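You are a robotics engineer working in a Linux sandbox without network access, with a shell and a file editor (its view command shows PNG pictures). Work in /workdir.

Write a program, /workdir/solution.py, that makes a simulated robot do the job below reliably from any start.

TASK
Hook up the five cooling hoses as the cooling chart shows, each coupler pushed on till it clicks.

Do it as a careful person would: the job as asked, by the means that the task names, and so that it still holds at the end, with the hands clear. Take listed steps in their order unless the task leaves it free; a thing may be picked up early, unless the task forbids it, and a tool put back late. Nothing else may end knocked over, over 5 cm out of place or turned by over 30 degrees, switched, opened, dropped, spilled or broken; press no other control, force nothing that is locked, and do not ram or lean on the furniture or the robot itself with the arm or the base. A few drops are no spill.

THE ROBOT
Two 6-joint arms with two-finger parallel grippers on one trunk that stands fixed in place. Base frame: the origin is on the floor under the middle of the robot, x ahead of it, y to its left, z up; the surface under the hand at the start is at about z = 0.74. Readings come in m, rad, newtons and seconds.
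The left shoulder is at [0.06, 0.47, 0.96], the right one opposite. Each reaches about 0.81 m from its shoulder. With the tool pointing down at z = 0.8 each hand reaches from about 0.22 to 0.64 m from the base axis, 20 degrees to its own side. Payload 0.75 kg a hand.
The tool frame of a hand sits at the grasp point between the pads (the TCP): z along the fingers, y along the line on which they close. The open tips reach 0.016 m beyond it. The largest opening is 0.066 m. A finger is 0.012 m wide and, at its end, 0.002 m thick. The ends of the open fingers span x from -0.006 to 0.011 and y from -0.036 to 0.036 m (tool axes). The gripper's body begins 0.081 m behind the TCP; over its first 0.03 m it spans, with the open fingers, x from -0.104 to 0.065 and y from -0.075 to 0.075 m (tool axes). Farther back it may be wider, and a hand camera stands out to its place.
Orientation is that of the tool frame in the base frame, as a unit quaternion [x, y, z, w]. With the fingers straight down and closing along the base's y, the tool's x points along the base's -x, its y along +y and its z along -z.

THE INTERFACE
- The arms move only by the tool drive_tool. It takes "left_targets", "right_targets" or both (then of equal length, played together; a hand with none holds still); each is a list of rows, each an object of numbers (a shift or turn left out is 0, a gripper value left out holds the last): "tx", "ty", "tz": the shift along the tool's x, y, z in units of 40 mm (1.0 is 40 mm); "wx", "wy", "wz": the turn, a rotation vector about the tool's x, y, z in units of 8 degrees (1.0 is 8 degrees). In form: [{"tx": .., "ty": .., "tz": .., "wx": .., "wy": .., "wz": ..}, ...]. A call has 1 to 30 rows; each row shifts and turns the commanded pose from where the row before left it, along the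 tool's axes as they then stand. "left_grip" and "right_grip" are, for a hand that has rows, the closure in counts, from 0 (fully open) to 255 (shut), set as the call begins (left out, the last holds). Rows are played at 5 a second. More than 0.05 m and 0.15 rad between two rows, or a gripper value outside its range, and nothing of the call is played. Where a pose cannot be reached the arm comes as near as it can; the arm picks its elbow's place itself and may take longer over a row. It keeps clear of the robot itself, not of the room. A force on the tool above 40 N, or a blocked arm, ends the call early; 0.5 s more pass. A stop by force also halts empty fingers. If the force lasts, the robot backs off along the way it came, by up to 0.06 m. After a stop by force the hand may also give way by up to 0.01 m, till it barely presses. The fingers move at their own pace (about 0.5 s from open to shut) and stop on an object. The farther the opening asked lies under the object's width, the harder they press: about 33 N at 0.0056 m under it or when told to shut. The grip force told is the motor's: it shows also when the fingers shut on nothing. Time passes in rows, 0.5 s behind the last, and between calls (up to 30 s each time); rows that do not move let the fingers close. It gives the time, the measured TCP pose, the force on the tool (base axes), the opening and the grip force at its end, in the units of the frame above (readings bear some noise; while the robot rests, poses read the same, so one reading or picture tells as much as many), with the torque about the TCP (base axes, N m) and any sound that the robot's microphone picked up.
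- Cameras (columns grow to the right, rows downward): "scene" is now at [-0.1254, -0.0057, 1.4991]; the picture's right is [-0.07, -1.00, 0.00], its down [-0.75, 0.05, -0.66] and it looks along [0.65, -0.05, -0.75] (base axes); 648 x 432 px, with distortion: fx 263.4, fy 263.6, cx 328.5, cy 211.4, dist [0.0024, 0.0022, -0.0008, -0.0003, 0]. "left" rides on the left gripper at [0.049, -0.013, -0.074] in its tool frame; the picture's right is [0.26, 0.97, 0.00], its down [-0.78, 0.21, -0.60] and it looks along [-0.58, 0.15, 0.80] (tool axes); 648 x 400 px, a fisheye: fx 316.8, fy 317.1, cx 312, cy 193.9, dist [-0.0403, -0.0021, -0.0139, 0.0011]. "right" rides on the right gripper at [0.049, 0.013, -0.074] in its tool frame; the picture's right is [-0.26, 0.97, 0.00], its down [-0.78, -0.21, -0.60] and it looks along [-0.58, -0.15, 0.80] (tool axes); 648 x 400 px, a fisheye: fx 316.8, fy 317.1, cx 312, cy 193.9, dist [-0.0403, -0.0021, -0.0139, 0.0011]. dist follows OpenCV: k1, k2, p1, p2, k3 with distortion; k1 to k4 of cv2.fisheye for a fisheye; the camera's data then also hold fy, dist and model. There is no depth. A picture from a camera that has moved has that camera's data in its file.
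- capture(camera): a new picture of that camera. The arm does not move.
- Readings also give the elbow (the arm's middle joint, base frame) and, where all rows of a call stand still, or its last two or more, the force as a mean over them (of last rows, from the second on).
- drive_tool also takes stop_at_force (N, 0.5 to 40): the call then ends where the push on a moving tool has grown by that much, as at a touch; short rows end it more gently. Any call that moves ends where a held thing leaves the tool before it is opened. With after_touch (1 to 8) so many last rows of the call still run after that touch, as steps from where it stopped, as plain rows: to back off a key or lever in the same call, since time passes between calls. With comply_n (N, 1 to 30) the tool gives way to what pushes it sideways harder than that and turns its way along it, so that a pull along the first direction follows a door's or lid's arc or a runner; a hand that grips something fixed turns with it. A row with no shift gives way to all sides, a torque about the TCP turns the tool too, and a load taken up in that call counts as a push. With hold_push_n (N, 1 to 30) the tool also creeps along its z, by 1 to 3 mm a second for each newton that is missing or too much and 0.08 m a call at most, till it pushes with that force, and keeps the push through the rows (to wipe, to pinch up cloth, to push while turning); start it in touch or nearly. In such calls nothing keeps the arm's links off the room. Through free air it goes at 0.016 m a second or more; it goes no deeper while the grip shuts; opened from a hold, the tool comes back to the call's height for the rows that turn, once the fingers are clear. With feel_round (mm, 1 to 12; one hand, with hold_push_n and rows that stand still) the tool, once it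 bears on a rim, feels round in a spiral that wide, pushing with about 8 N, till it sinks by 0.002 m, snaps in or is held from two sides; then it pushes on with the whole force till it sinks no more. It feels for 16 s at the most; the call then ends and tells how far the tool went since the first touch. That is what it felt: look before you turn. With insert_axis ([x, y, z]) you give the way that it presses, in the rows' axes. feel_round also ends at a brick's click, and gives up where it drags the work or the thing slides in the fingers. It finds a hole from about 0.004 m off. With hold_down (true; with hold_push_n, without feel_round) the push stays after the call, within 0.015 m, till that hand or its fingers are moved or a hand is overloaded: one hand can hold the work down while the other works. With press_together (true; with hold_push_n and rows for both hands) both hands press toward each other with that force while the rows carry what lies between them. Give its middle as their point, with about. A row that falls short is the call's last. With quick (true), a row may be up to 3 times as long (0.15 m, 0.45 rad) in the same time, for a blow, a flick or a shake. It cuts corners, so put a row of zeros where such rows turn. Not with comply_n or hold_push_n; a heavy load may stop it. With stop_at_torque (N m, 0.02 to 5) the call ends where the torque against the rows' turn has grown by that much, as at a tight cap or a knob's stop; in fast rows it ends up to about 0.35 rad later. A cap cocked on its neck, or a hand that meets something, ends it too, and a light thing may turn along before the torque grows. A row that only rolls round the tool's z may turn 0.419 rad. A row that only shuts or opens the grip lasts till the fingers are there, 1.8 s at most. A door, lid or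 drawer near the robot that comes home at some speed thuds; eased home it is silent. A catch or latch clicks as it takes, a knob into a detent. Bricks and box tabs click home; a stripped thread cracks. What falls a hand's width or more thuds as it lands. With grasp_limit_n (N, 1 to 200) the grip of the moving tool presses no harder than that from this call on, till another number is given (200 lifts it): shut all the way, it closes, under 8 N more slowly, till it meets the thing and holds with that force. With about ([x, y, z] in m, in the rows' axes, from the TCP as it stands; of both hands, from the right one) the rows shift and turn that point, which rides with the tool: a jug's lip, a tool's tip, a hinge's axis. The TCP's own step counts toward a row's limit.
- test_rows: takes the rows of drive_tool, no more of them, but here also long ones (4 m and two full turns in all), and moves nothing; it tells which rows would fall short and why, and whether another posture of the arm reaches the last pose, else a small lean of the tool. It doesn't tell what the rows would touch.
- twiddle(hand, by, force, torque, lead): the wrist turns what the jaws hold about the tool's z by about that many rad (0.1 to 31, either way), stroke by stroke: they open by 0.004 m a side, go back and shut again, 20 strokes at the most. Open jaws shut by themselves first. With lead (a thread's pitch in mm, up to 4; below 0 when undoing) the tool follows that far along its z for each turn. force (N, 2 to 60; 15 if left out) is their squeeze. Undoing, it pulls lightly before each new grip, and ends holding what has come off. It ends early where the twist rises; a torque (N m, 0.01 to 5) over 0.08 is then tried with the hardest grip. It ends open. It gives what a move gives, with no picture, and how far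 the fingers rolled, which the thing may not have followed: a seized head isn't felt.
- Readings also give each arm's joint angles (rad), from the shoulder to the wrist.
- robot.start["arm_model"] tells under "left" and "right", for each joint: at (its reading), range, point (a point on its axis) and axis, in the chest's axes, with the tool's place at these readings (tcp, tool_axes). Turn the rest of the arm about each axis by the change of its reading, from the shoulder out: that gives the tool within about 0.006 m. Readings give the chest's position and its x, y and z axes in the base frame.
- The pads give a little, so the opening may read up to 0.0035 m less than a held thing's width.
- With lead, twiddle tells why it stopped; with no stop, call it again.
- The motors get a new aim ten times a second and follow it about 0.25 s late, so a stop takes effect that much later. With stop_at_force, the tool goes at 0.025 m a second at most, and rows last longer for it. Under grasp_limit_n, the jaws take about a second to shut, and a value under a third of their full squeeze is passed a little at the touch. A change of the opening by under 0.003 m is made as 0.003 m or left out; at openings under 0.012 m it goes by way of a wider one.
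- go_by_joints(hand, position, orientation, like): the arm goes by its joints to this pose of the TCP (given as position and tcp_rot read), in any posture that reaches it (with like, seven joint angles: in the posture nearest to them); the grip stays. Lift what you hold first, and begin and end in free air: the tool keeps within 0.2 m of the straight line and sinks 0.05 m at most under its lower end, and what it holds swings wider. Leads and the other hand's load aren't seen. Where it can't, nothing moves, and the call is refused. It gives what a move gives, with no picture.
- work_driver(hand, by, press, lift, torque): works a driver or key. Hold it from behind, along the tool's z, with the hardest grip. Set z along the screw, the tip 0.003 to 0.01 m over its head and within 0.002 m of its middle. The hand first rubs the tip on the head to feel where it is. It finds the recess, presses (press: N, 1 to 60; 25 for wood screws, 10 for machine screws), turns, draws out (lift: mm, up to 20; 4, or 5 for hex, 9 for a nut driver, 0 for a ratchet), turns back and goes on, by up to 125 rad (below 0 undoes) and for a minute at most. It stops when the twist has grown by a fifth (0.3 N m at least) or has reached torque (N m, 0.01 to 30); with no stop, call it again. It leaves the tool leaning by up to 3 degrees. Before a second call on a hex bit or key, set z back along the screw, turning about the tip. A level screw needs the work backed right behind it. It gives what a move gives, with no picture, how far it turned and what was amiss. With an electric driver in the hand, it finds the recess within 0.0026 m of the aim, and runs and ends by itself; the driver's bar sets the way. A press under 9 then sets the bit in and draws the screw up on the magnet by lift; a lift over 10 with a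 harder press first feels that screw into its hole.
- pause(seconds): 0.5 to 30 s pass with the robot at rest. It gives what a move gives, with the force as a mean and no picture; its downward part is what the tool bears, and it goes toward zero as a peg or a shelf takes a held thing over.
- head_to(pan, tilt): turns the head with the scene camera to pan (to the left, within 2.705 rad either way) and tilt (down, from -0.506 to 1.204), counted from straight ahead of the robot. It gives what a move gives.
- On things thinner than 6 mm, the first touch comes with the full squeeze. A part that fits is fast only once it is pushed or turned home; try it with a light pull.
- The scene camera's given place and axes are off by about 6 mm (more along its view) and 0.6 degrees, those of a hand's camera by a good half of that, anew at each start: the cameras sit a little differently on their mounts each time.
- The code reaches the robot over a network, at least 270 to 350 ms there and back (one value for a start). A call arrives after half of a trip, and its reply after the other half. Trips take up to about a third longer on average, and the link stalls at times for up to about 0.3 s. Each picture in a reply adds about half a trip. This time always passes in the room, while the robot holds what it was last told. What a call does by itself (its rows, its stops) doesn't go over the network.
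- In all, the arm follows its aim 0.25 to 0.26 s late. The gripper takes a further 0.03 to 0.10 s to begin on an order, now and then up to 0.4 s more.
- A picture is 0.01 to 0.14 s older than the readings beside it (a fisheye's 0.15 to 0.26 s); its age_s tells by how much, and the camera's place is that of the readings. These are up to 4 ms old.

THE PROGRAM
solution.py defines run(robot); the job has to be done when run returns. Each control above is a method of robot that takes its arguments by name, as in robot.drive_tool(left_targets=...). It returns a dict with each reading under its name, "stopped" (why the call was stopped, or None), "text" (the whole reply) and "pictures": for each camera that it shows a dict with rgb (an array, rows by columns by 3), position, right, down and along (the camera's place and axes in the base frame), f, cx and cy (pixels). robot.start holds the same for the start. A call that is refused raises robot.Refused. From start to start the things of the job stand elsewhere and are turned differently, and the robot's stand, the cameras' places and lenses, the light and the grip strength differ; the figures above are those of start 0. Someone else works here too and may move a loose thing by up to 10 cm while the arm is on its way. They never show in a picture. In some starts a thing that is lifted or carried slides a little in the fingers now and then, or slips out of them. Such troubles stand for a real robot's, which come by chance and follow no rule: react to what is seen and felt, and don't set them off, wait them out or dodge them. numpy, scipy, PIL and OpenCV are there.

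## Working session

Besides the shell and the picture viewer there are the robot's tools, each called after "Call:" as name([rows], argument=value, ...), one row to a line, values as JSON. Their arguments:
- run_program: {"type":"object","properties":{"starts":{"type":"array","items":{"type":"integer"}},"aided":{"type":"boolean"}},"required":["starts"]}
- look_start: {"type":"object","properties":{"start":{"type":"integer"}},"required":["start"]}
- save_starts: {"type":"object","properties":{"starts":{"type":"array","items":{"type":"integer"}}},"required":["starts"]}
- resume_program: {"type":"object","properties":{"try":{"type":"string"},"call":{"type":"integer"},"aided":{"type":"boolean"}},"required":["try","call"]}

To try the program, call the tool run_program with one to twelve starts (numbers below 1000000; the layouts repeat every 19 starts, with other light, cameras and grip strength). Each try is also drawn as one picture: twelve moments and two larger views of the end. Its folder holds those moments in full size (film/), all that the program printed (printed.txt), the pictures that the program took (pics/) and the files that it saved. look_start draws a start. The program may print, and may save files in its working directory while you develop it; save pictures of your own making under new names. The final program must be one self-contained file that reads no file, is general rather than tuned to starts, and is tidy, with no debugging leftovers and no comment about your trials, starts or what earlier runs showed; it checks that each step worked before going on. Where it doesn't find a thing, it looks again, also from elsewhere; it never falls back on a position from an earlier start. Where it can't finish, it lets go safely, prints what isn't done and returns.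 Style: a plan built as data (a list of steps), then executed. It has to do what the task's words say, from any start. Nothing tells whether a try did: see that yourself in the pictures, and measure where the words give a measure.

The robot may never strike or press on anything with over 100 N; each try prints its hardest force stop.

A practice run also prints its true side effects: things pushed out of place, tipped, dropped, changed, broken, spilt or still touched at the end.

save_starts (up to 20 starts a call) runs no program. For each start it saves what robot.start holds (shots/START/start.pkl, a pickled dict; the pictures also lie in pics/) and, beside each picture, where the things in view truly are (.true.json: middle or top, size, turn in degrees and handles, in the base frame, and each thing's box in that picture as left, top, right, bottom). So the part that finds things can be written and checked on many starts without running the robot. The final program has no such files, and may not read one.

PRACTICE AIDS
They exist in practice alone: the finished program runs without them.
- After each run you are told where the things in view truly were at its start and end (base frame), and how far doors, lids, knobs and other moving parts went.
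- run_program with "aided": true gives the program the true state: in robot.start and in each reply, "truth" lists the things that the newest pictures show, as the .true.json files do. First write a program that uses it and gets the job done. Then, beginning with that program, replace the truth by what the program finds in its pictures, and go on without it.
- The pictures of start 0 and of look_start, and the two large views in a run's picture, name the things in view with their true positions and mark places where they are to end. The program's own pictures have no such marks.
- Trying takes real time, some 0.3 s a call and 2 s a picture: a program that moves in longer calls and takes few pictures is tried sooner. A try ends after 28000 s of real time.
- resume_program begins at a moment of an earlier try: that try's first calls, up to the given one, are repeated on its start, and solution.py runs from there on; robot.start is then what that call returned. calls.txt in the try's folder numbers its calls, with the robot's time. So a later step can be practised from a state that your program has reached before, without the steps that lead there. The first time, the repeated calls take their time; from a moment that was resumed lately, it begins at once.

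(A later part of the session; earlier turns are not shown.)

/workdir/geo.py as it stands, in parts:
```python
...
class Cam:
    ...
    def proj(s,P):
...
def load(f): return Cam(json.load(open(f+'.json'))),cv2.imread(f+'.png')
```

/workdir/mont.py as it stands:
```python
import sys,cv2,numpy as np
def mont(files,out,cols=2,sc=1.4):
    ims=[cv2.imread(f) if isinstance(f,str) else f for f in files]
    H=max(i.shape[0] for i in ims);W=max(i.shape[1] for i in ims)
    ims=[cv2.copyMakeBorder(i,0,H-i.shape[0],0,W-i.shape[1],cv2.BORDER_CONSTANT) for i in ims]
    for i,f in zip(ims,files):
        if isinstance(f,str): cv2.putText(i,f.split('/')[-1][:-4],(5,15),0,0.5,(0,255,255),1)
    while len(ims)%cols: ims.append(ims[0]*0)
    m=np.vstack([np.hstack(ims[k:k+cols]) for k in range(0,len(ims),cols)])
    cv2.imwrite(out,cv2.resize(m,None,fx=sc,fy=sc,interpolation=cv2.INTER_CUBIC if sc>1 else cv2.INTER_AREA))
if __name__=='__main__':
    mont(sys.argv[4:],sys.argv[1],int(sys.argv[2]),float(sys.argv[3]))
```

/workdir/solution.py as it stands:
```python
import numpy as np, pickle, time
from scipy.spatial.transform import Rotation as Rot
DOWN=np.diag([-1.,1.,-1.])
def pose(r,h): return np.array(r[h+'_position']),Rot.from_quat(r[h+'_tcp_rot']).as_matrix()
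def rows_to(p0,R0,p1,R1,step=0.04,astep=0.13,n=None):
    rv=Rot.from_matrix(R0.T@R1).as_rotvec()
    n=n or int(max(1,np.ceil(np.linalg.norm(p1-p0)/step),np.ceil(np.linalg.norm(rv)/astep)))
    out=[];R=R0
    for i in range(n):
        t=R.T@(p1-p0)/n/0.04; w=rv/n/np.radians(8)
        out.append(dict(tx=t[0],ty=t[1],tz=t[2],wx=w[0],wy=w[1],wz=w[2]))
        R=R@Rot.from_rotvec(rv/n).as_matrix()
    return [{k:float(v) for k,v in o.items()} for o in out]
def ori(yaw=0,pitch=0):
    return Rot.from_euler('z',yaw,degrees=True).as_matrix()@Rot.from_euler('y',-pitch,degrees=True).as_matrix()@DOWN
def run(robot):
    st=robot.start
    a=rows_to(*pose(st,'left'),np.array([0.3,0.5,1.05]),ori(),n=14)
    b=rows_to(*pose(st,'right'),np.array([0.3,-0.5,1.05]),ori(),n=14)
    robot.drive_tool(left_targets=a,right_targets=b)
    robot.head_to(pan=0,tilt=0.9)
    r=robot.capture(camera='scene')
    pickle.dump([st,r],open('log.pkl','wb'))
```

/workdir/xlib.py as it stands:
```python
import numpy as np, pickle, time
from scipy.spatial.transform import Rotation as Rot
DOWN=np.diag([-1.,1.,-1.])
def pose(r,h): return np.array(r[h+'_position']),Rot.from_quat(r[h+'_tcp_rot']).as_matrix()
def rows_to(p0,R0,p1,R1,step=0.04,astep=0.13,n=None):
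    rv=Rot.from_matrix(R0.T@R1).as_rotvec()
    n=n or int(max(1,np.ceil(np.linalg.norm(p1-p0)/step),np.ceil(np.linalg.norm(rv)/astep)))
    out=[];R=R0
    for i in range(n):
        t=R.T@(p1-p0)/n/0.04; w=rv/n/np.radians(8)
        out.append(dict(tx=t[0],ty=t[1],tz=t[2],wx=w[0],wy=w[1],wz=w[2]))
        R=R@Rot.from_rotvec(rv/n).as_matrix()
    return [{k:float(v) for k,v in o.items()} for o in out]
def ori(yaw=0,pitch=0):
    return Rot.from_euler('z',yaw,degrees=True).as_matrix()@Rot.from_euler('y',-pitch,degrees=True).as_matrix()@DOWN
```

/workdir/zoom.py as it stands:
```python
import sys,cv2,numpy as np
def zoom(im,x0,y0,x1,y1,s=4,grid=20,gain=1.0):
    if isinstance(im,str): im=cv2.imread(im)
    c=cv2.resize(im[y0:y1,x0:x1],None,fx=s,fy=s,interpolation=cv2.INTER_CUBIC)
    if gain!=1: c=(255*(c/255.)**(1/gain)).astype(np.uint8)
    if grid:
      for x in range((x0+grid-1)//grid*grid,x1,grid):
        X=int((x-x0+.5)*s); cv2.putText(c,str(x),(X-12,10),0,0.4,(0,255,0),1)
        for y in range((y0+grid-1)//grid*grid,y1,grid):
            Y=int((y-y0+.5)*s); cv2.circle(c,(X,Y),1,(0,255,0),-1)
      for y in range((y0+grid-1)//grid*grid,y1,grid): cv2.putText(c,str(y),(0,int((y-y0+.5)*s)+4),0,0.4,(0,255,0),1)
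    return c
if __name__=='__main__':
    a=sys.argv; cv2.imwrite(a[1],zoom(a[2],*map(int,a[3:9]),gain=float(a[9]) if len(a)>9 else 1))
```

Call:
run_program(starts=[0,1,2,3,4,5,6,7,8,9], aided=true)

```text
start 0: the program ran to its end; ended at 6 s after 3 calls; force stops 0; side effects: none; picture: runs/004_start0/film.png
truly, at the start (base frame, m): blue hose middle [0.302, 0.373, 0.746]; blue hose coupler middle [0.389, 0.465, 0.75], turned -69.0 degrees; blue hose coupler middle [0.428, 0.364, 0.75], turned -69.0 degrees; blue hose middle [0.334, 0.041, 0.746]; blue hose coupler middle [0.395, 0.153, 0.75], turned -58.0 degrees; blue hose coupler middle [0.47, 0.043, 0.75], turned -66.0 degrees; black hose middle [0.383, -0.28, 0.746]; black hose coupler middle [0.453, -0.175, 0.75], turned -59.0 degrees; black hose coupler middle [0.509, -0.268, 0.75], turned -59.0 degrees; red hose middle [0.313, 0.184, 0.746]; red hose coupler middle [0.37, 0.297, 0.75], turned -53.0 degrees; red hose coupler middle [0.437, 0.212, 0.75], turned -54.0 degrees; red hose middle [0.296, -0.068, 0.751]; red hose coupler middle [0.367, 0.015, 0.751], turned 158.0 degrees; red hose coupler middle [0.393, -0.049, 0.75], turned 83.0 degrees
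truly, at the end (base frame, m): blue hose middle [0.302, 0.373, 0.746]; blue hose coupler middle [0.389, 0.465, 0.75], turned -69.0 degrees; blue hose coupler middle [0.428, 0.364, 0.75], turned -69.0 degrees; blue hose middle [0.334, 0.041, 0.746]; blue hose coupler middle [0.395, 0.153, 0.75], turned -58.0 degrees; blue hose coupler middle [0.47, 0.043, 0.75], turned -66.0 degrees; black hose middle [0.383, -0.28, 0.746]; black hose coupler middle [0.453, -0.175, 0.75], turned -59.0 degrees; black hose coupler middle [0.509, -0.268, 0.75], turned -59.0 degrees; red hose middle [0.313, 0.184, 0.746]; red hose coupler middle [0.37, 0.297, 0.75], turned -53.0 degrees; red hose coupler middle [0.437, 0.212, 0.75], turned -54.0 degrees; red hose middle [0.296, -0.068, 0.751]; red hose coupler middle [0.367, 0.015, 0.751], turned 158.0 degrees; red hose coupler middle [0.393, -0.049, 0.75], turned 83.0 degrees

start 1: the program ran to its end; ended at 6 s after 3 calls; force stops 0; side effects: none; picture: runs/004_start1/film.png
truly, at the start (base frame, m): blue hose middle [0.298, 0.319, 0.746]; blue hose coupler middle [0.393, 0.402, 0.75], turned -74.0 degrees; blue hose coupler middle [0.422, 0.298, 0.75], turned -74.0 degrees; blue hose middle [0.32, 0.047, 0.749]; blue hose coupler middle [0.435, 0.029, 0.75], turned -121.0 degrees; blue hose coupler middle [0.418, -0.015, 0.75], turned -99.0 degrees; black hose middle [0.343, -0.357, 0.746]; black hose coupler middle [0.461, -0.309, 0.75], turned -93.0 degrees; black hose coupler middle [0.454, -0.417, 0.75], turned -93.0 degrees; red hose middle [0.291, 0.137, 0.748]; red hose coupler middle [0.396, 0.215, 0.75], turned -73.0 degrees; red hose coupler middle [0.404, 0.121, 0.752], turned -68.0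 degrees; red hose middle [0.295, -0.203, 0.746]; red hose coupler middle [0.392, -0.122, 0.75], turned -75.0 degrees; red hose coupler middle [0.419, -0.226, 0.75], turned -75.0 degrees
truly, at the end (base frame, m): blue hose middle [0.298, 0.319, 0.746]; blue hose coupler middle [0.393, 0.402, 0.75], turned -74.0 degrees; blue hose coupler middle [0.422, 0.298, 0.75], turned -74.0 degrees; blue hose middle [0.32, 0.047, 0.749]; blue hose coupler middle [0.435, 0.029, 0.75], turned -121.0 degrees; blue hose coupler middle [0.418, -0.015, 0.75], turned -99.0 degrees; black hose middle [0.343, -0.357, 0.746]; black hose coupler middle [0.461, -0.309, 0.75], turned -93.0 degrees; black hose coupler middle [0.454, -0.417, 0.75], turned -93.0 degrees; red hose middle [0.291, 0.137, 0.748]; red hose coupler middle [0.396, 0.215, 0.75], turned -73.0 degrees; red hose coupler middle [0.404, 0.121, 0.752], turned -68.0 degrees; red hose middle [0.295, -0.203, 0.746]; red hose coupler middle [0.392, -0.122, 0.75], turned -75.0 degrees; red hose coupler middle [0.419, -0.226, 0.75], turned -75.0 degrees

start 2: the program ran to its end; ended at 6 s after 3 calls; force stops 0; side effects: none; picture: runs/004_start2/film.png
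truly, at the start (base frame, m): blue hose middle [0.323, 0.318, 0.746]; blue hose coupler middle [0.449, 0.319, 0.75], turned -115.0 degrees; blue hose coupler middle [0.404, 0.221, 0.75], turned -115.0 degrees; blue hose middle [0.327, -0.02, 0.749]; blue hose coupler middle [0.446, -0.014, 0.75], turned -113.0 degrees; blue hose coupler middle [0.427, -0.09, 0.75], turned -102.0 degrees; black hose middle [0.337, -0.364, 0.746]; black hose coupler middle [0.458, -0.33, 0.75], turned -99.0 degrees; black hose coupler middle [0.44, -0.436, 0.75], turned -99.0 degrees; red hose middle [0.358, -0.006, 0.746]; red hose coupler middle [0.466, 0.058, 0.75], turned -84.0 degrees; red hose coupler middle [0.477, -0.049, 0.75], turned -84.0 degrees; red hose middle [0.378, -0.179, 0.746]; red hose coupler middle [0.504, -0.173, 0.75], turned -113.0 degrees; red hose coupler middle [0.463, -0.272, 0.75], turned -113.0 degrees
truly, at the end (base frame, m): blue hose middle [0.323, 0.318, 0.746]; blue hose coupler middle [0.449, 0.319, 0.75], turned -115.0 degrees; blue hose coupler middle [0.404, 0.221, 0.75], turned -115.0 degrees; blue hose middle [0.327, -0.02, 0.749]; blue hose coupler middle [0.446, -0.014, 0.75], turned -113.0 degrees; blue hose coupler middle [0.427, -0.09, 0.75], turned -102.0 degrees; black hose middle [0.337, -0.364, 0.746]; black hose coupler middle [0.458, -0.33, 0.75], turned -99.0 degrees; black hose coupler middle [0.44, -0.436, 0.75], turned -99.0 degrees; red hose middle [0.358, -0.006, 0.746]; red hose coupler middle [0.466, 0.058, 0.75], turned -84.0 degrees; red hose coupler middle [0.477, -0.049, 0.75], turned -84.0 degrees; red hose middle [0.378, -0.179, 0.746]; red hose coupler middle [0.504, -0.173, 0.75], turned -113.0 degrees;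 red hose coupler middle [0.463, -0.272, 0.75], turned -113.0 degrees

start 3: the program ran to its end; ended at 6 s after 3 calls; force stops 0; side effects: none; picture: runs/004_start3/film.png
truly, at the start (base frame, m): blue hose middle [0.273, 0.392, 0.746]; blue hose coupler middle [0.398, 0.378, 0.75], turned -122.0 degrees; blue hose coupler middle [0.341, 0.286, 0.75], turned -122.0 degrees; blue hose middle [0.329, -0.01, 0.746]; blue hose coupler middle [0.422, 0.06, 0.75], turned -85.0 degrees; blue hose coupler middle [0.461, -0.051, 0.75], turned -88.0 degrees; black hose middle [0.329, -0.363, 0.746]; black hose coupler middle [0.448, -0.32, 0.75], turned -95.0 degrees; black hose coupler middle [0.438, -0.427, 0.75], turned -95.0 degrees; red hose middle [0.259, 0.203, 0.746]; red hose coupler middle [0.385, 0.211, 0.75], turned -112.0 degrees; red hose coupler middle [0.345, 0.111, 0.75], turned -112.0 degrees; red hose middle [0.322, -0.013, 0.752]; red hose coupler middle [0.454, 0.002, 0.75], turned -107.0 degrees; red hose coupler middle [0.407, -0.1, 0.75], turned -107.0 degrees
truly, at the end (base frame, m): blue hose middle [0.273, 0.392, 0.746]; blue hose coupler middle [0.398, 0.378, 0.75], turned -122.0 degrees; blue hose coupler middle [0.341, 0.286, 0.75], turned -122.0 degrees; blue hose middle [0.329, -0.01, 0.746]; blue hose coupler middle [0.422, 0.06, 0.75], turned -85.0 degrees; blue hose coupler middle [0.461, -0.051, 0.75], turned -88.0 degrees; black hose middle [0.329, -0.363, 0.746]; black hose coupler middle [0.448, -0.32, 0.75], turned -95.0 degrees; black hose coupler middle [0.438, -0.427, 0.75], turned -95.0 degrees; red hose middle [0.259, 0.203, 0.746]; red hose coupler middle [0.385, 0.211, 0.75], turned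 -112.0 degrees; red hose coupler middle [0.345, 0.111, 0.75], turned -112.0 degrees; red hose middle [0.322, -0.013, 0.752]; red hose coupler middle [0.454, 0.002, 0.75], turned -107.0 degrees; red hose coupler middle [0.407, -0.1, 0.75], turned -107.0 degrees

start 4: the program ran to its end; ended at 6 s after 3 calls; force stops 0; side effects: none; picture: runs/004_start4/film.png
truly, at the start (base frame, m): blue hose middle [0.307, 0.284, 0.746]; blue hose coupler middle [0.385, 0.384, 0.75], turned -63.0 degrees; blue hose coupler middle [0.434, 0.287, 0.75], turned -63.0 degrees; blue hose middle [0.293, -0.093, 0.749]; blue hose coupler middle [0.403, -0.033, 0.75], turned -86.0 degrees; blue hose coupler middle [0.411, -0.14, 0.75], turned -87.0 degrees; black hose middle [0.333, -0.358, 0.746]; black hose coupler middle [0.437, -0.287, 0.75], turned -81.0 degrees; black hose coupler middle [0.454, -0.393, 0.75], turned -81.0 degrees; red hose middle [0.304, 0.089, 0.746]; red hose coupler middle [0.389, 0.183, 0.75], turned -67.0 degrees; red hose coupler middle [0.431, 0.083, 0.75], turned -67.0 degrees; red hose middle [0.307, -0.165, 0.746]; red hose coupler middle [0.409, -0.09, 0.75], turned -79.0 degrees; red hose coupler middle [0.429, -0.196, 0.75], turned -79.0 degrees
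truly, at the end (base frame, m): blue hose middle [0.307, 0.284, 0.746]; blue hose coupler middle [0.385, 0.384, 0.75], turned -63.0 degrees; blue hose coupler middle [0.434, 0.287, 0.75], turned -63.0 degrees; blue hose middle [0.293, -0.093, 0.749]; blue hose coupler middle [0.403, -0.033, 0.75], turned -86.0 degrees; blue hose coupler middle [0.411, -0.14, 0.75], turned -87.0 degrees; black hose middle [0.333, -0.358, 0.746]; black hose coupler middle [0.437, -0.287, 0.75], turned -81.0 degrees; black hose coupler middle [0.454, -0.393, 0.75], turned -81.0 degrees; red hose middle [0.304, 0.089, 0.746]; red hose coupler middle [0.389, 0.183, 0.75], turned -67.0 degrees; red hose coupler middle [0.431, 0.083, 0.75], turned -67.0 degrees; red hose middle [0.307, -0.165, 0.746]; red hose coupler middle [0.409, -0.09, 0.75], turned -79.0 degrees; red hose coupler middle [0.429, -0.196, 0.75], turned -79.0 degrees

start 5: the program ran to its end; ended at 6 s after 3 calls; force stops 0; side effects: none; picture: runs/004_start5/film.png
truly, at the start (base frame, m): blue hose middle [0.411, 0.326, 0.746]; blue hose coupler middle [0.537, 0.307, 0.75], turned -124.0 degrees; blue hose coupler middle [0.477, 0.217, 0.75], turned -124.0 degrees; blue hose middle [0.37, -0.109, 0.746]; blue hose coupler middle [0.497, -0.093, 0.75], turned -109.0 degrees; blue hose coupler middle [0.461, -0.195, 0.75], turned -107.0 degrees; black hose middle [0.283, -0.32, 0.746]; black hose coupler middle [0.408, -0.303, 0.75], turned -107.0 degrees; black hose coupler middle [0.376, -0.406, 0.75], turned -107.0 degrees; red hose middle [0.313, 0.094, 0.746]; red hose coupler middle [0.423, 0.157, 0.75], turned -86.0 degrees; red hose coupler middle [0.431, 0.049, 0.75], turned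 -86.0 degrees; red hose middle [0.322, -0.174, 0.749]; red hose coupler middle [0.445, -0.143, 0.75], turned -101.0 degrees; red hose coupler middle [0.423, -0.249, 0.75], turned -102.0 degrees
truly, at the end (base frame, m): blue hose middle [0.411, 0.326, 0.746]; blue hose coupler middle [0.537, 0.307, 0.75], turned -124.0 degrees; blue hose coupler middle [0.477, 0.217, 0.75], turned -124.0 degrees; blue hose middle [0.37, -0.109, 0.746]; blue hose coupler middle [0.497, -0.093, 0.75], turned -109.0 degrees; blue hose coupler middle [0.461, -0.195, 0.75], turned -107.0 degrees; black hose middle [0.283, -0.32, 0.746]; black hose coupler middle [0.408, -0.303, 0.75], turned -107.0 degrees; black hose coupler middle [0.376, -0.406, 0.75], turned -107.0 degrees; red hose middle [0.313, 0.094, 0.746]; red hose coupler middle [0.423, 0.157, 0.75], turned -86.0 degrees; red hose coupler middle [0.431, 0.049, 0.75], turned -86.0 degrees; red hose middle [0.322, -0.174, 0.749]; red hose coupler middle [0.445, -0.143, 0.75], turned -101.0 degrees; red hose coupler middle [0.423, -0.249, 0.75], turned -102.0 degrees

start 6: the program ran to its end; ended at 6 s after 3 calls; force stops 0; side effects: none; picture: runs/004_start6/film.png
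truly, at the start (base frame, m): blue hose middle [0.263, 0.192, 0.749]; blue hose coupler middle [0.375, 0.248, 0.75], turned -86.0 degrees; blue hose coupler middle [0.38, 0.154, 0.751], turned -84.0 degrees; blue hose middle [0.357, -0.083, 0.75]; blue hose coupler middle [0.447, 0.001, 0.75], turned -75.0 degrees; blue hose coupler middle [0.486, -0.1, 0.75], turned -74.0 degrees; black hose middle [0.365, -0.391, 0.746]; black hose coupler middle [0.458, -0.305, 0.75], turned -72.0 degrees; black hose coupler middle [0.491, -0.408, 0.75], turned -72.0 degrees; red hose middle [0.359, 0.175, 0.746]; red hose coupler middle [0.482, 0.205, 0.75], turned -102.0 degrees; red hose coupler middle [0.459, 0.099, 0.75], turned -100.0 degrees; red hose middle [0.368, -0.093, 0.746]; red hose coupler middle [0.494, -0.046, 0.75], turned -91.0 degrees; red hose coupler middle [0.468, -0.16, 0.75], turned -93.0 degrees
truly, at the end (base frame, m): blue hose middle [0.263, 0.192, 0.749]; blue hose coupler middle [0.375, 0.248, 0.75], turned -86.0 degrees; blue hose coupler middle [0.38, 0.154, 0.751], turned -84.0 degrees; blue hose middle [0.357, -0.083, 0.75]; blue hose coupler middle [0.447, 0.001, 0.75], turned -75.0 degrees; blue hose coupler middle [0.486, -0.1, 0.75], turned -74.0 degrees; black hose middle [0.365, -0.391, 0.746]; black hose coupler middle [0.458, -0.305, 0.75], turned -72.0 degrees; black hose coupler middle [0.491, -0.408, 0.75], turned -72.0 degrees; red hose middle [0.359, 0.175, 0.746]; red hose coupler middle [0.482, 0.205, 0.75], turned -102.0 degrees; red hose coupler middle [0.459, 0.099, 0.75], turned -100.0 degrees; red hose middle [0.368, -0.093, 0.746]; red hose coupler middle [0.494, -0.046, 0.75], turned -91.0 degrees; red hose coupler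 middle [0.468, -0.16, 0.75], turned -93.0 degrees

start 7: the program ran to its end; ended at 6 s after 3 calls; force stops 0; side effects: none; picture: runs/004_start7/film.png
truly, at the start (base frame, m): blue hose middle [0.433, 0.334, 0.746]; blue hose coupler middle [0.559, 0.329, 0.75], turned -117.0 degrees; blue hose coupler middle [0.509, 0.233, 0.75], turned -117.0 degrees; blue hose middle [0.396, -0.18, 0.746]; blue hose coupler middle [0.513, -0.133, 0.75], turned -94.0 degrees; blue hose coupler middle [0.507, -0.241, 0.75], turned -94.0 degrees; black hose middle [0.328, -0.327, 0.746]; black hose coupler middle [0.433, -0.257, 0.75], turned -82.0 degrees; black hose coupler middle [0.449, -0.364, 0.75], turned -82.0 degrees; red hose middle [0.375, 0.0, 0.746]; red hose coupler middle [0.449, 0.102, 0.75], turned -61.0 degrees; red hose coupler middle [0.501, 0.007, 0.75], turned -61.0 degrees; red hose middle [0.286, -0.141, 0.749]; red hose coupler middle [0.398, -0.106, 0.75], turned -102.0 degrees; red hose coupler middle [0.4, -0.2, 0.751], turned -95.0 degrees
truly, at the end (base frame, m): blue hose middle [0.433, 0.334, 0.746]; blue hose coupler middle [0.559, 0.329, 0.75], turned -117.0 degrees; blue hose coupler middle [0.509, 0.233, 0.75], turned -117.0 degrees; blue hose middle [0.396, -0.18, 0.746]; blue hose coupler middle [0.513, -0.133, 0.75], turned -94.0 degrees; blue hose coupler middle [0.507, -0.241, 0.75], turned -94.0 degrees; black hose middle [0.328, -0.327, 0.746]; black hose coupler middle [0.433, -0.257, 0.75], turned -82.0 degrees; black hose coupler middle [0.449, -0.364, 0.75], turned -82.0 degrees; red hose middle [0.375, 0.0, 0.746]; red hose coupler middle [0.449, 0.102, 0.75], turned -61.0 degrees; red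 hose coupler middle [0.501, 0.007, 0.75], turned -61.0 degrees; red hose middle [0.286, -0.141, 0.749]; red hose coupler middle [0.398, -0.106, 0.75], turned -102.0 degrees; red hose coupler middle [0.4, -0.2, 0.751], turned -95.0 degrees

start 8: the program ran to its end; ended at 6 s after 3 calls; force stops 0; side effects: none; picture: runs/004_start8/film.png
truly, at the start (base frame, m): blue hose middle [0.4, 0.4, 0.746]; blue hose coupler middle [0.515, 0.453, 0.75], turned -91.0 degrees; blue hose coupler middle [0.514, 0.345, 0.75], turned -91.0 degrees; blue hose middle [0.398, 0.052, 0.746]; blue hose coupler middle [0.51, 0.112, 0.75], turned -87.0 degrees; blue hose coupler middle [0.515, 0.004, 0.75], turned -87.0 degrees; black hose middle [0.38, -0.164, 0.746]; black hose coupler middle [0.498, -0.112, 0.75], turned -90.0 degrees; black hose coupler middle [0.491, -0.219, 0.75], turned -91.0 degrees; red hose middle [0.377, 0.232, 0.746]; red hose coupler middle [0.49, 0.288, 0.75], turned -89.0 degrees; red hose coupler middle [0.492, 0.18, 0.75], turned -89.0 degrees; red hose middle [0.372, -0.151, 0.749]; red hose coupler middle [0.453, -0.061, 0.75], turned -69.0 degrees; red hose coupler middle [0.503, -0.155, 0.75], turned -70.0 degrees
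truly, at the end (base frame, m): blue hose middle [0.4, 0.4, 0.746]; blue hose coupler middle [0.515, 0.453, 0.75], turned -91.0 degrees; blue hose coupler middle [0.514, 0.345, 0.75], turned -91.0 degrees; blue hose middle [0.398, 0.052, 0.746]; blue hose coupler middle [0.51, 0.112, 0.75], turned -87.0 degrees; blue hose coupler middle [0.515, 0.004, 0.75], turned -87.0 degrees; black hose middle [0.38, -0.164, 0.746]; black hose coupler middle [0.498, -0.112, 0.75], turned -90.0 degrees; black hose coupler middle [0.491, -0.219, 0.75], turned -91.0 degrees; red hose middle [0.377, 0.232, 0.746]; red hose coupler middle [0.49, 0.288, 0.75], turned -89.0 degrees; red hose coupler middle [0.492, 0.18, 0.75], turned -89.0 degrees; red hose middle [0.372, -0.151, 0.749]; red hose coupler middle [0.453, -0.061, 0.75], turned -69.0 degrees; red hose coupler middle [0.503, -0.155, 0.75], turned -70.0 degrees

start 9: the program ran to its end; ended at 6 s after 3 calls; force stops 0; side effects: none; picture: runs/004_start9/film.png
truly, at the start (base frame, m): blue hose middle [0.364, 0.36, 0.746]; blue hose coupler middle [0.488, 0.384, 0.75], turned -104.0 degrees; blue hose coupler middle [0.462, 0.28, 0.75], turned -104.0 degrees; blue hose middle [0.291, -0.135, 0.749]; blue hose coupler middle [0.409, -0.102, 0.75], turned -100.0 degrees; blue hose coupler middle [0.4, -0.201, 0.75], turned -98.0 degrees; black hose middle [0.306, -0.371, 0.746]; black hose coupler middle [0.431, -0.355, 0.75], turned -108.0 degrees; black hose coupler middle [0.398, -0.457, 0.75], turned -108.0 degrees; red hose middle [0.326, 0.106, 0.746]; red hose coupler middle [0.435, 0.17, 0.75], turned -85.0 degrees; red hose coupler middle [0.444, 0.062, 0.75], turned -85.0 degrees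; red hose middle [0.274, -0.198, 0.746]; red hose coupler middle [0.392, -0.154, 0.75], turned -95.0 degrees; red hose coupler middle [0.383, -0.262, 0.75], turned -95.0 degrees
truly, at the end (base frame, m): blue hose middle [0.364, 0.36, 0.746]; blue hose coupler middle [0.488, 0.384, 0.75], turned -104.0 degrees; blue hose coupler middle [0.462, 0.28, 0.75], turned -104.0 degrees; blue hose middle [0.291, -0.135, 0.749]; blue hose coupler middle [0.409, -0.102, 0.75], turned -100.0 degrees; blue hose coupler middle [0.4, -0.201, 0.75], turned -98.0 degrees; black hose middle [0.306, -0.371, 0.746]; black hose coupler middle [0.431, -0.355, 0.75], turned -108.0 degrees; black hose coupler middle [0.398, -0.457, 0.75], turned -108.0 degrees; red hose middle [0.326, 0.106, 0.746]; red hose coupler middle [0.435, 0.17, 0.75], turned -85.0 degrees; red hose coupler middle [0.444, 0.062, 0.75], turned -85.0 degrees; red hose middle [0.274, -0.198, 0.746]; red hose coupler middle [0.392, -0.154, 0.75], turned -95.0 degrees; red hose coupler middle [0.383, -0.262, 0.75], turned -95.0 degrees
```

```bash
cd /workdir; cat > t1.py <<'E'
from geo import *
import pickle
from mont import mont
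ims=[]
for s in range(10):
    r=pickle.load(open(f'runs/004_start{s}/log.pkl','rb'))[1]
    d=r['pictures']['scene'];c=Cam(d);im=d['rgb'].astype(np.float32)
    # top view at z=0.809
    X,Y=np.meshgrid(np.arange(.75,.15,-.002),np.arange(.55,-.55,-.002),indexing='ij')
    uv=c.proj(np.stack([X,Y,X*0+.785],-1)).astype(np.float32)
    t=cv2.remap(im,uv[...,0],uv[...,1],cv2.INTER_CUBIC)
    out=[]
    for sc in (t[...,2]-t[...,0],t[...,0]-t[...,1]*1.5):
        m=(sc>35).astype(np.uint8);m=cv2.morphologyEx(m,cv2.MORPH_CLOSE,np.ones((5,5)));m=cv2.morphologyEx(m,cv2.MORPH_OPEN,np.ones((11,11)))
        n,l,st,ce=cv2.connectedComponentsWithStats(m);i=1+np.argmax(st[1:,4]);out.append((.75-ce[i,1]*.002,.55-ce[i,0]*.002))
    o=np.array(out);print(s,o.mean(0).round(3),np.degrees(np.arctan2(o[1,0]-o[0,0],o[0,1]-o[1,1])).round(1),np.linalg.norm(o[0]-o[1]).round(3))
    ims.append(np.clip(t,0,255).astype(np.uint8)[...,::-1].copy())
mont(ims[:9],'v/a.png',3,1.1)
E
python t1.py
```

```text
0 [0.578 0.097] -1.3 0.496
1 [ 0.532 -0.01 ] -0.7 0.506
2 [ 0.6   -0.039] -1.8 0.502
3 [ 0.54  -0.001] -1.3 0.494
4 [0.548 0.014] -1.5 0.504
5 [ 0.575 -0.046] -2.1 0.494
6 [ 0.589 -0.043] -1.2 0.5
7 [ 0.568 -0.098] -1.9 0.49
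8 [0.588 0.061] -0.8 0.499
9 [ 0.532 -0.057] -1.7 0.495
```

View /workdir/v/a.png

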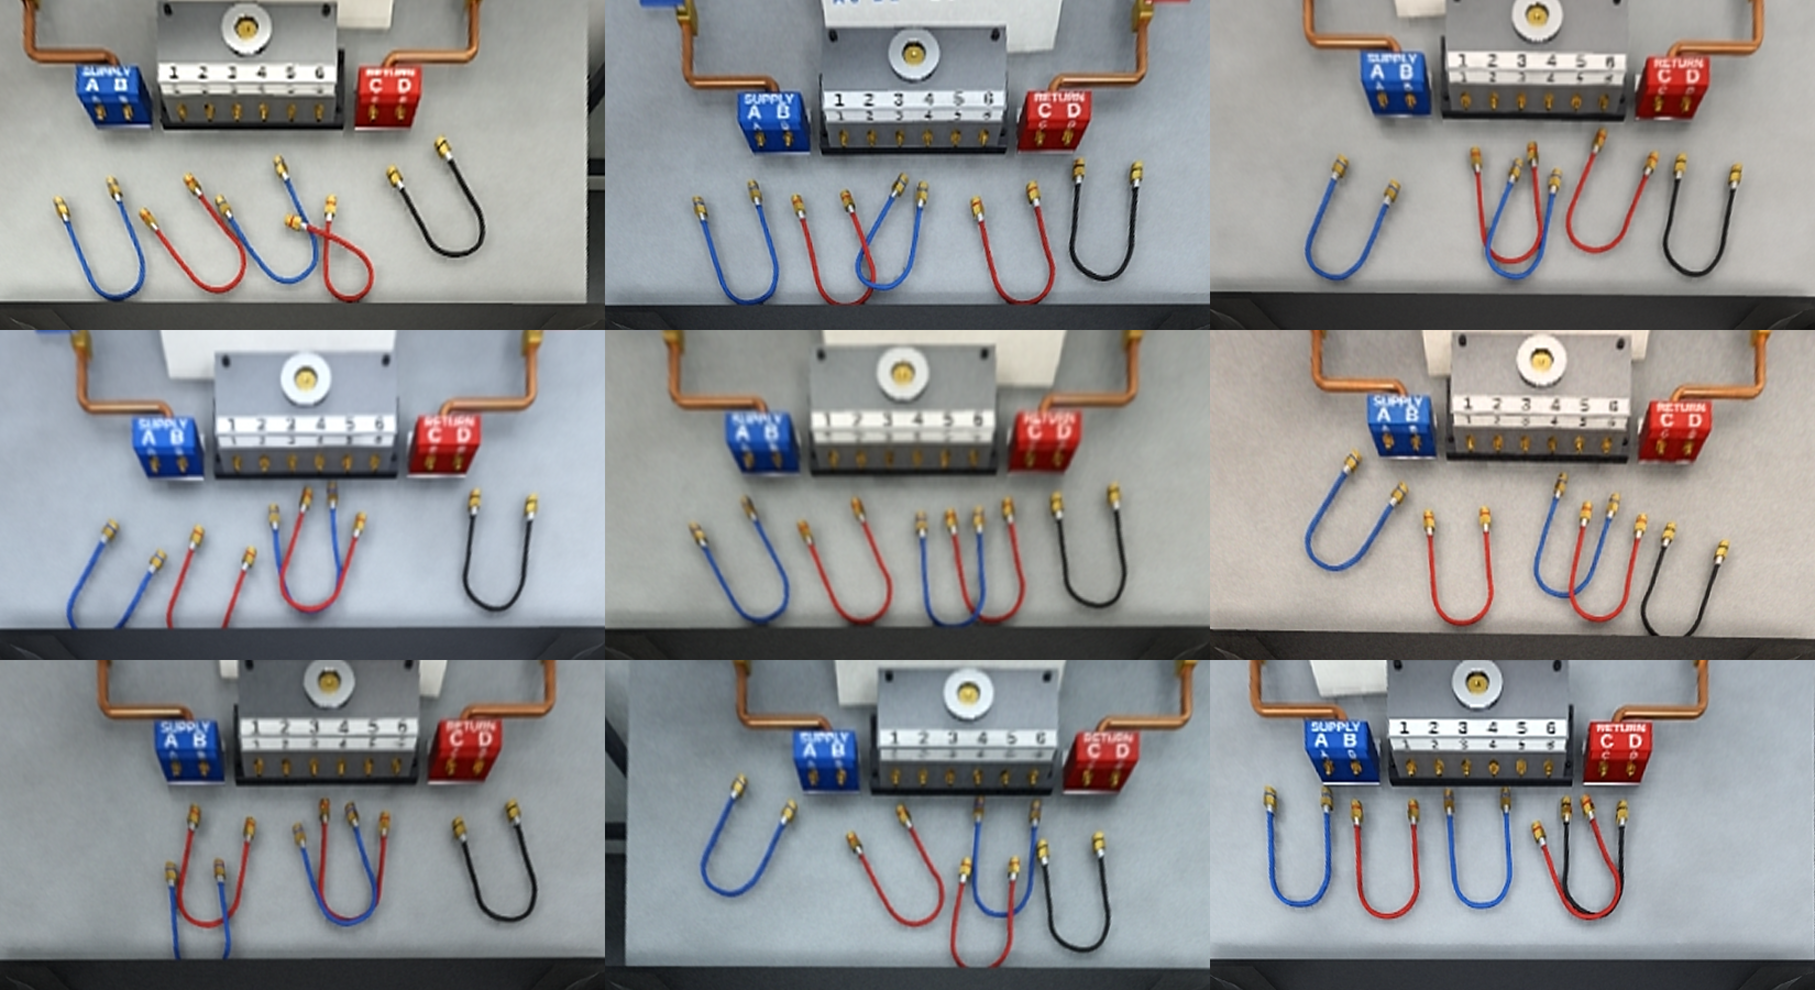

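```bash
cd /workdir
cat > x3.py <<'E'
def run(robot):
    log=[]
    st=robot.start
    cmd={h:pose(st,h) for h in ('left','right')}
    def go(h,p,R,tag='',n=None,**kw):
        p=np.array(p,float)
        r=robot.drive_tool(**{h+'_targets':rows_to(*cmd[h],p,R,n=n)},**kw)
        cmd[h]=(p,R)
        pm,Rm=pose(r,h)
        r['cmd']=(p,R); r['tag']=tag
        print(tag,'t',r['time_s'],'cmd',np.round(p*1000,1),'pos',np.round(pm*1000,1),'err',np.round((pm-p)*1000,1),np.round(np.degrees(Rot.from_matrix(Rm@R.T).as_rotvec()),1),r[h+'_wrist_force'],r['stopped'] or '')
        log.append(r); return r
    def cap(c):
        r=robot.capture(camera=c); log.append(r); return r
    go('left',[0.3,0.5,1.05],ori())
    go('right',[0.42,-0.1,0.9],ori(0,30))
    p=np.array([0.49,-0.025,0.80]);R=ori(0,30)
    go('right',p,R)
    for i in range(2): go('right',p,R,'still')
    cap('right')
    for ax in (2,1,0):
        for s in [2]*5+[-2]*10+[2]*5:
            p=p.copy();p[ax]+=s/1000
            go('right',p,R,'xyz'[ax]); cap('right')
    pickle.dump(log,open('log.pkl','wb'))
E
cat xlib.py x3.py > solution.py
```

```text
(no output)
```

Call:
run_program(starts=[14])

```text
start 14: the program ran to its end; ended at 104 s after 126 calls; force stops 0; side effects: none; picture: runs/005_start14/film.png
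truly, at the start (base frame, m): blue hose middle [0.373, 0.421, 0.746]; blue hose coupler middle [0.5, 0.418, 0.75], turned -117.0 degrees; blue hose coupler middle [0.451, 0.322, 0.75], turned -117.0 degrees; blue hose middle [0.356, 0.048, 0.746]; blue hose coupler middle [0.469, 0.105, 0.75], turned -89.0 degrees; blue hose coupler middle [0.472, -0.003, 0.75], turned -89.0 degrees; black hose middle [0.367, -0.308, 0.746]; black hose coupler middle [0.468, -0.233, 0.75], turned -79.0 degrees; black hose coupler middle [0.489, -0.339, 0.75], turned -79.0 degrees; red hose middle [0.332, 0.205, 0.746]; red hose coupler middle [0.44, 0.27, 0.75], turned -84.0 degrees; red hose coupler middle [0.451, 0.163, 0.75], turned -84.0 degrees; red hose middle [0.365, -0.113, 0.746]; red hose coupler middle [0.485, -0.075, 0.75], turned -98.0 degrees; red hose coupler middle [0.471, -0.182, 0.75], turned -98.0 degrees
truly, at the end (base frame, m): blue hose middle [0.373, 0.421, 0.746]; blue hose coupler middle [0.5, 0.418, 0.75], turned -117.0 degrees; blue hose coupler middle [0.451, 0.322, 0.75], turned -117.0 degrees; blue hose middle [0.356, 0.048, 0.746]; blue hose coupler middle [0.469, 0.105, 0.75], turned -89.0 degrees; blue hose coupler middle [0.472, -0.003, 0.75], turned -89.0 degrees; black hose middle [0.367, -0.308, 0.746]; black hose coupler middle [0.468, -0.233, 0.75], turned -79.0 degrees; black hose coupler middle [0.489, -0.339, 0.75], turned -79.0 degrees; red hose middle [0.332, 0.205, 0.746]; red hose coupler middle [0.44, 0.27, 0.75], turned -84.0 degrees; red hose coupler middle [0.451, 0.163, 0.75], turned -84.0 degrees; red hose middle [0.365, -0.113, 0.746]; red hose coupler middle [0.485, -0.075, 0.75], turned -98.0 degrees; red hose coupler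 middle [0.471, -0.182, 0.75], turned -98.0 degrees; cooling chart middle [0.853, -0.023, 0.873], turned -94.0 degrees
.8] [-0.2  0.6 -0.3] [-6.6, -9.0, -0.2] 
y t 70.3 cmd [490. -27. 800.] pos [490.4 -27.9 800.8] err [ 0.4 -0.9  0.8] [ 0.2  0.3 -0.4] [-9.5, -12.6, 2.5] 
y t 71.8 cmd [490. -25. 800.] pos [491.2 -26.9 801.1] err [ 1.2 -1.9  1.1] [ 0.1  0.3 -0.6] [-8.1, -12.7, 3.3] 
x t 73.4 cmd [492. -25. 800.] pos [491.5 -26.1 801.5] err [-0.5 -1.1  1.5] [ 0.1  0.3 -0.6] [-6.0, -9.8, 1.6] 
x t 75.0 cmd [494. -25. 800.] pos [491.9 -25.1 801.9] err [-2.1 -0.1  1.9] [ 0.3  0.3 -0.3] [-10.1, -12.3, 2.4] 
x t 76.7 cmd [496. -25. 800.] pos [492.9 -23.7 801.7] err [-3.1  1.3  1.7] [ 0.1  0.3 -0.1] [-9.3, -13.4, 2.8] 
x t 78.3 cmd [498. -25. 800.] pos [493.4 -22.9 801.3] err [-4.6  2.1  1.3] [0.1 0.3 0. ] [-11.3, -12.6, 1.7] 
x t 79.8 cmd [500. -25. 800.] pos [494.7 -22.3 801.3] err [-5.3  2.7  1.3] [0.2 0.3 0.1] [-10.4, -13.8, 1.6] 
x t 81.4 cmd [498. -25. 800.] pos [495.  -22.1 801.2] err [-3.   2.9  1.2] [0.2 0.3 0.1] [-3.5, -4.0, 2.1] 
x t 83.1 cmd [496. -25. 800.] pos [494.9 -22.5 800.1] err [-1.1  2.5  0.1] [0.3 0.3 0.2] [4.1, 7.0, 0.4] 
x t 84.7 cmd [494. -25. 800.] pos [494.3 -24.1 797.9] err [ 0.3  0.9 -2.1] [ 0.1  0.5 -0.1] [7.1, 8.7, -0.1] 
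x t 86.3 cmd [492. -25. 800.] pos [493.7 -24.8 796.1] err [ 1.7  0.2 -3.9] [-0.1  0.5 -0.3] [6.3, 7.7, -0.8] 
x t 87.8 cmd [490. -25. 800.] pos [491.8 -27.2 792. ] err [ 1.8 -2.2 -8. ] [-0.4  0.7 -0.5] [9.1, 11.8, -3.8] 
x t 89.4 cmd [488. -25. 800.] pos [489.7 -27.3 790.2] err [ 1.7 -2.3 -9.8] [-0.4  0.8 -0.3] [8.0, 9.4, -2.9] 
x t 90.9 cmd [486. -25. 800.] pos [487.  -28.3 787.3] err [  1.   -3.3 -12.7] [-0.7  1.  -0.4] [11.4, 13.6, -5.2] 
x t 92.5 cmd [484. -25. 800.] pos [485.4 -28.5 787.3] err [  1.4  -3.5 -12.7] [-0.7  0.9 -0.4] [11.6, 13.8, -5.1] 
x t 94.0 cmd [482. -25. 800.] pos [483.5 -28.1 787.8] err [  1.5  -3.1 -12.2] [-0.7  0.9 -0.4] [10.6, 13.7, -5.3] 
x t 95.6 cmd [480. -25. 800.] pos [481.5 -27.4 787.7] err [  1.5  -2.4 -12.3] [-0.7  0.9 -0.4] [10.6, 14.2, -5.5] 
x t 97.1 cmd [482. -25. 800.] pos [481.3 -27.3 788. ] err [ -0.7  -2.3 -12. ] [-0.7  0.9 -0.4] [4.7, 7.6, -3.9] 
x t 98.7 cmd [484. -25. 800.] pos [481.2 -27.4 788.5] err [ -2.8  -2.4 -11.5] [-0.6  0.9 -0.3] [1.8, 2.3, -4.6] 
x t 100.3 cmd [486. -25. 800.] pos [482.1 -25.9 790.6] err [-3.9 -0.9 -9.4] [-0.6  0.8 -0.1] [-4.1, -5.8, -1.5] 
x t 101.9 cmd [488. -25. 800.] pos [483.6 -23.5 795.2] err [-4.4  1.5 -4.8] [-0.2  0.6 -0.1] [-7.7, -8.7, 0.0] 
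x t 103.6 cmd [490. -25. 800.] pos [485.9 -22.8 797.7] err [-4.1  2.2 -2.3] [-0.   0.3  0.1] [-8.4, -10.7, 1.8]
```

```bash
cd /workdir; head -45 runs/005_start14/printed.txt | cut -c1-150; ls runs/005_start14/pics | head -12
```

```text
 t 2.5 cmd [ 300.  500. 1050.] pos [ 302.1  499.8 1047.7] err [ 2.1 -0.2 -2.3] [-0.9  0.3  0. ] [5.4, -0.3, 2.8] 
 t 4.5 cmd [ 420. -100.  900.] pos [417.7 -96.3 905.8] err [-2.3  3.7  5.8] [0.9 0.3 0. ] [0.9, 1.0, 2.9] 
 t 6.3 cmd [490. -25. 800.] pos [485.4 -24.7 799. ] err [-4.6  0.3 -1. ] [0.1 0.3 0. ] [-8.8, -12.1, 2.9] 
still t 7.4 cmd [490. -25. 800.] pos [486.6 -23.2 798.9] err [-3.4  1.8 -1.1] [0.2 0.3 0.1] [-9.4, -12.2, 1.8] 
still t 8.5 cmd [490. -25. 800.] pos [486.8 -23.1 798.9] err [-3.2  1.9 -1.1] [0.2 0.2 0.1] [-9.3, -11.2, 1.8] 
z t 10.2 cmd [490. -25. 802.] pos [486.6 -23.5 799.4] err [-3.4  1.5 -2.6] [0.1 0.5 0. ] [-8.0, -10.1, 1.3] 
z t 11.7 cmd [490. -25. 804.] pos [486.8 -23.7 800.3] err [-3.2  1.3 -3.7] [ 0.   0.5 -0.1] [-7.2, -9.8, 0.6] 
z t 13.3 cmd [490. -25. 806.] pos [486.8 -23.9 800.4] err [-3.2  1.1 -5.6] [-0.1  0.6 -0. ] [-4.2, -4.7, 0.5] 
z t 14.8 cmd [490. -25. 808.] pos [486.8 -24.2 800.3] err [-3.2  0.8 -7.7] [-0.2  0.6 -0.2] [-2.2, -1.2, -0.8] 
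z t 16.4 cmd [490. -25. 810.] pos [486.4 -25.  800.3] err [-3.6  0.  -9.7] [-0.4  0.7 -0.1] [0.5, 0.6, -3.2] 
z t 18.0 cmd [490. -25. 808.] pos [486.7 -24.7 800.6] err [-3.3  0.3 -7.4] [-0.3  0.7 -0.2] [3.3, 4.7, -2.4] 
z t 19.7 cmd [490. -25. 806.] pos [486.8 -24.5 800.9] err [-3.2  0.5 -5.1] [-0.3  0.6 -0.2] [-0.6, -0.6, 0.4] 
z t 21.2 cmd [490. -25. 804.] pos [487.  -24.3 801.1] err [-3.   0.7 -2.9] [-0.2  0.6 -0.1] [-7.5, -10.2, 0.8] 
z t 22.7 cmd [490. -25. 802.] pos [487.4 -23.3 801.3] err [-2.6  1.7 -0.7] [0.  0.5 0. ] [-4.5, -6.8, 1.8] 
z t 24.3 cmd [490. -25. 800.] pos [488.2 -22.4 801.7] err [-1.8  2.6  1.7] [0.2 0.3 0.1] [-2.3, -2.5, 3.0] 
z t 25.8 cmd [490. -25. 798.] pos [488.7 -21.9 801.7] err [-1.3  3.1  3.7] [0.6 0.1 0.1] [-2.1, -2.9, 2.8] 
z t 27.4 cmd [490. -25. 796.] pos [488.7 -22.1 799.8] err [-1.3  2.9  3.8] [0.3 0.2 0.1] [-3.7, -5.1, 3.6] 
z t 29.1 cmd [490. -25. 794.] pos [488.8 -22.  798.2] err [-1.2  3.   4.2] [0.5 0.1 0. ] [-2.7, -3.4, 3.5] 
z t 30.6 cmd [490. -25. 792.] pos [489.3 -21.9 797.5] err [-0.7  3.1  5.5] [ 0.6 -0.   0. ] [-1.2, -0.5, 3.5] 
z t 32.2 cmd [490. -25. 790.] pos [489.  -22.1 794.6] err [-1.   2.9  4.6] [0.4 0.1 0.1] [-1.1, -2.1, 3.0] 
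z t 33.8 cmd [490. -25. 792.] pos [489.  -22.2 794.3] err [-1.   2.8  2.3] [0.4 0.1 0.1] [1.2, 1.7, 1.0] 
z t 35.5 cmd [490. -25. 794.] pos [489.1 -22.6 794. ] err [-0.9  2.4  0. ] [ 0.4  0.2 -0. ] [2.0, 3.6, 0.5] 
z t 37.1 cmd [490. -25. 796.] pos [488.9 -23.  793.7] err [-1.1  2.  -2.3] [ 0.3  0.2 -0.1] [5.2, 7.6, -1.9] 
z t 38.7 cmd [490. -25. 798.] pos [488.  -24.3 793. ] err [-2.   0.7 -5. ] [-0.1  0.5 -0.1] [0.9, 0.5, -1.5] 
z t 40.3 cmd [490. -25. 800.] pos [487.5 -25.1 793.3] err [-2.5 -0.1 -6.7] [-0.3  0.6 -0.3] [0.1, -0.2, -1.9] 
y t 41.9 cmd [490. -23. 800.] pos [487.7 -25.  794.4] err [-2.3 -2.  -5.6] [-0.3  0.7 -0.3] [-6.4, -8.4, -1.3] 
y t 43.5 cmd [490. -21. 800.] pos [489.5 -23.2 798.9] err [-0.5 -2.2 -1.1] [ 0.   0.3 -0.5] [-8.8, -11.0, 0.7] 
y t 45.0 cmd [490. -19. 800.] pos [491.3 -20.4 801.7] err [ 1.3 -1.4  1.7] [ 0.2  0.3 -0.7] [-9.6, -13.2, 2.5] 
y t 46.6 cmd [490. -17. 800.] pos [492.  -19.3 801.7] err [ 2.  -2.3  1.7] [ 0.2  0.3 -0.7] [-9.7, -13.2, 2.3] 
y t 48.2 cmd [490. -15. 800.] pos [492.2 -18.4 802.1] err [ 2.2 -3.4  2.1] [ 0.2  0.3 -0.7] [-9.2, -13.8, 2.1] 
y t 49.8 cmd [490. -17. 800.] pos [492.4 -17.5 802.2] err [ 2.4 -0.5  2.2] [ 0.4  0.2 -0.6] [-3.2, -3.1, 2.1] 
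y t 51.4 cmd [490. -19. 800.] pos [491.7 -17.5 799.5] err [ 1.7  1.5 -0.5] [ 0.3  0.3 -0.4] [4.7, 6.3, -0.5] 
y t 52.9 cmd [490. -21. 800.] pos [490.1 -19.4 795.6] err [ 0.1  1.6 -4.4] [ 0.1  0.5 -0.2] [6.7, 9.9, -1.1] 
y t 54.5 cmd [490. -23. 800.] pos [488.3 -22.2 790.4] err [-1.7  0.8 -9.6] [-0.5  0.8 -0. ] [8.6, 13.1, -3.4] 
y t 56.1 cmd [490. -25. 800.] pos [486.7 -23.9 787.2] err [ -3.3   1.1 -12.8] [-0.8  1.   0.2] [9.9, 14.4, -4.8] 
y t 57.7 cmd [490. -27. 800.] pos [486.  -25.  786.9] err [ -4.    2.  -13.1] [-0.8  1.   0.2] [9.8, 14.1, -4.7] 
y t 59.3 cmd [490. -29. 800.] pos [485.8 -26.2 787. ] err [ -4.2   2.8 -13. ] [-0.7  1.   0.3] [10.4, 14.8, -4.9] 
y t 60.8 cmd [490. -31. 800.] pos [485.6 -28.4 787.4] err [ -4.4   2.6 -12.6] [-0.7  1.   0.3] [9.7, 15.2, -5.0] 
y t 62.3 cmd [490. -33. 800.] pos [485.3 -30.8 787.5] err [ -4.7   2.2 -12.5] [-0.7  1.   0.3] [10.3, 14.7, -4.8] 
y t 64.0 cmd [490. -35. 800.] pos [485.4 -33.  788. ] err [ -4.6   2.  -12. ] [-0.6  0.9  0.3] [9.7, 15.0, -4.7] 
y t 65.6 cmd [490. -33. 800.] pos [485.1 -34.3 787.9] err [ -4.9  -1.3 -12.1] [-0.9  1.   0.2] [-0.4, -0.2, -3.2] 
y t 67.2 cmd [490. -31. 800.] pos [485.9 -33.9 790.1] err [-4.1 -2.9 -9.9] [-0.7  0.9  0. ] [-3.3, -5.4, -2.9] 
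y t 68.8 cmd [490. -29. 800.] pos [488.4 -30.7 796.2] err [-1.6 -1.7 -3.8] [-0.2  0.6 -0.3] [-6.6, -9.0, -0.2] 
y t 70.3 cmd [490. -27. 800.] pos [490.4 -27.9 800.8] err [ 0.4 -0.9  0.8] [ 0.2  0.3 -0.4] [-9.5, -12.6, 2.5] 
y t 71.8 cmd [490. -25. 800.] pos [491.2 -26.9 801.1] err [ 1.2 -1.9  1.1] [ 0.1  0.3 -0.6] [-8.1, -12.7, 3.3] 
000_left.json
000_left.png
000_right.json
000_right.png
000_scene.json
000_scene.png
007_right.json
007_right.png
009_right.json
009_right.png
012_right.json
012_right.png
```

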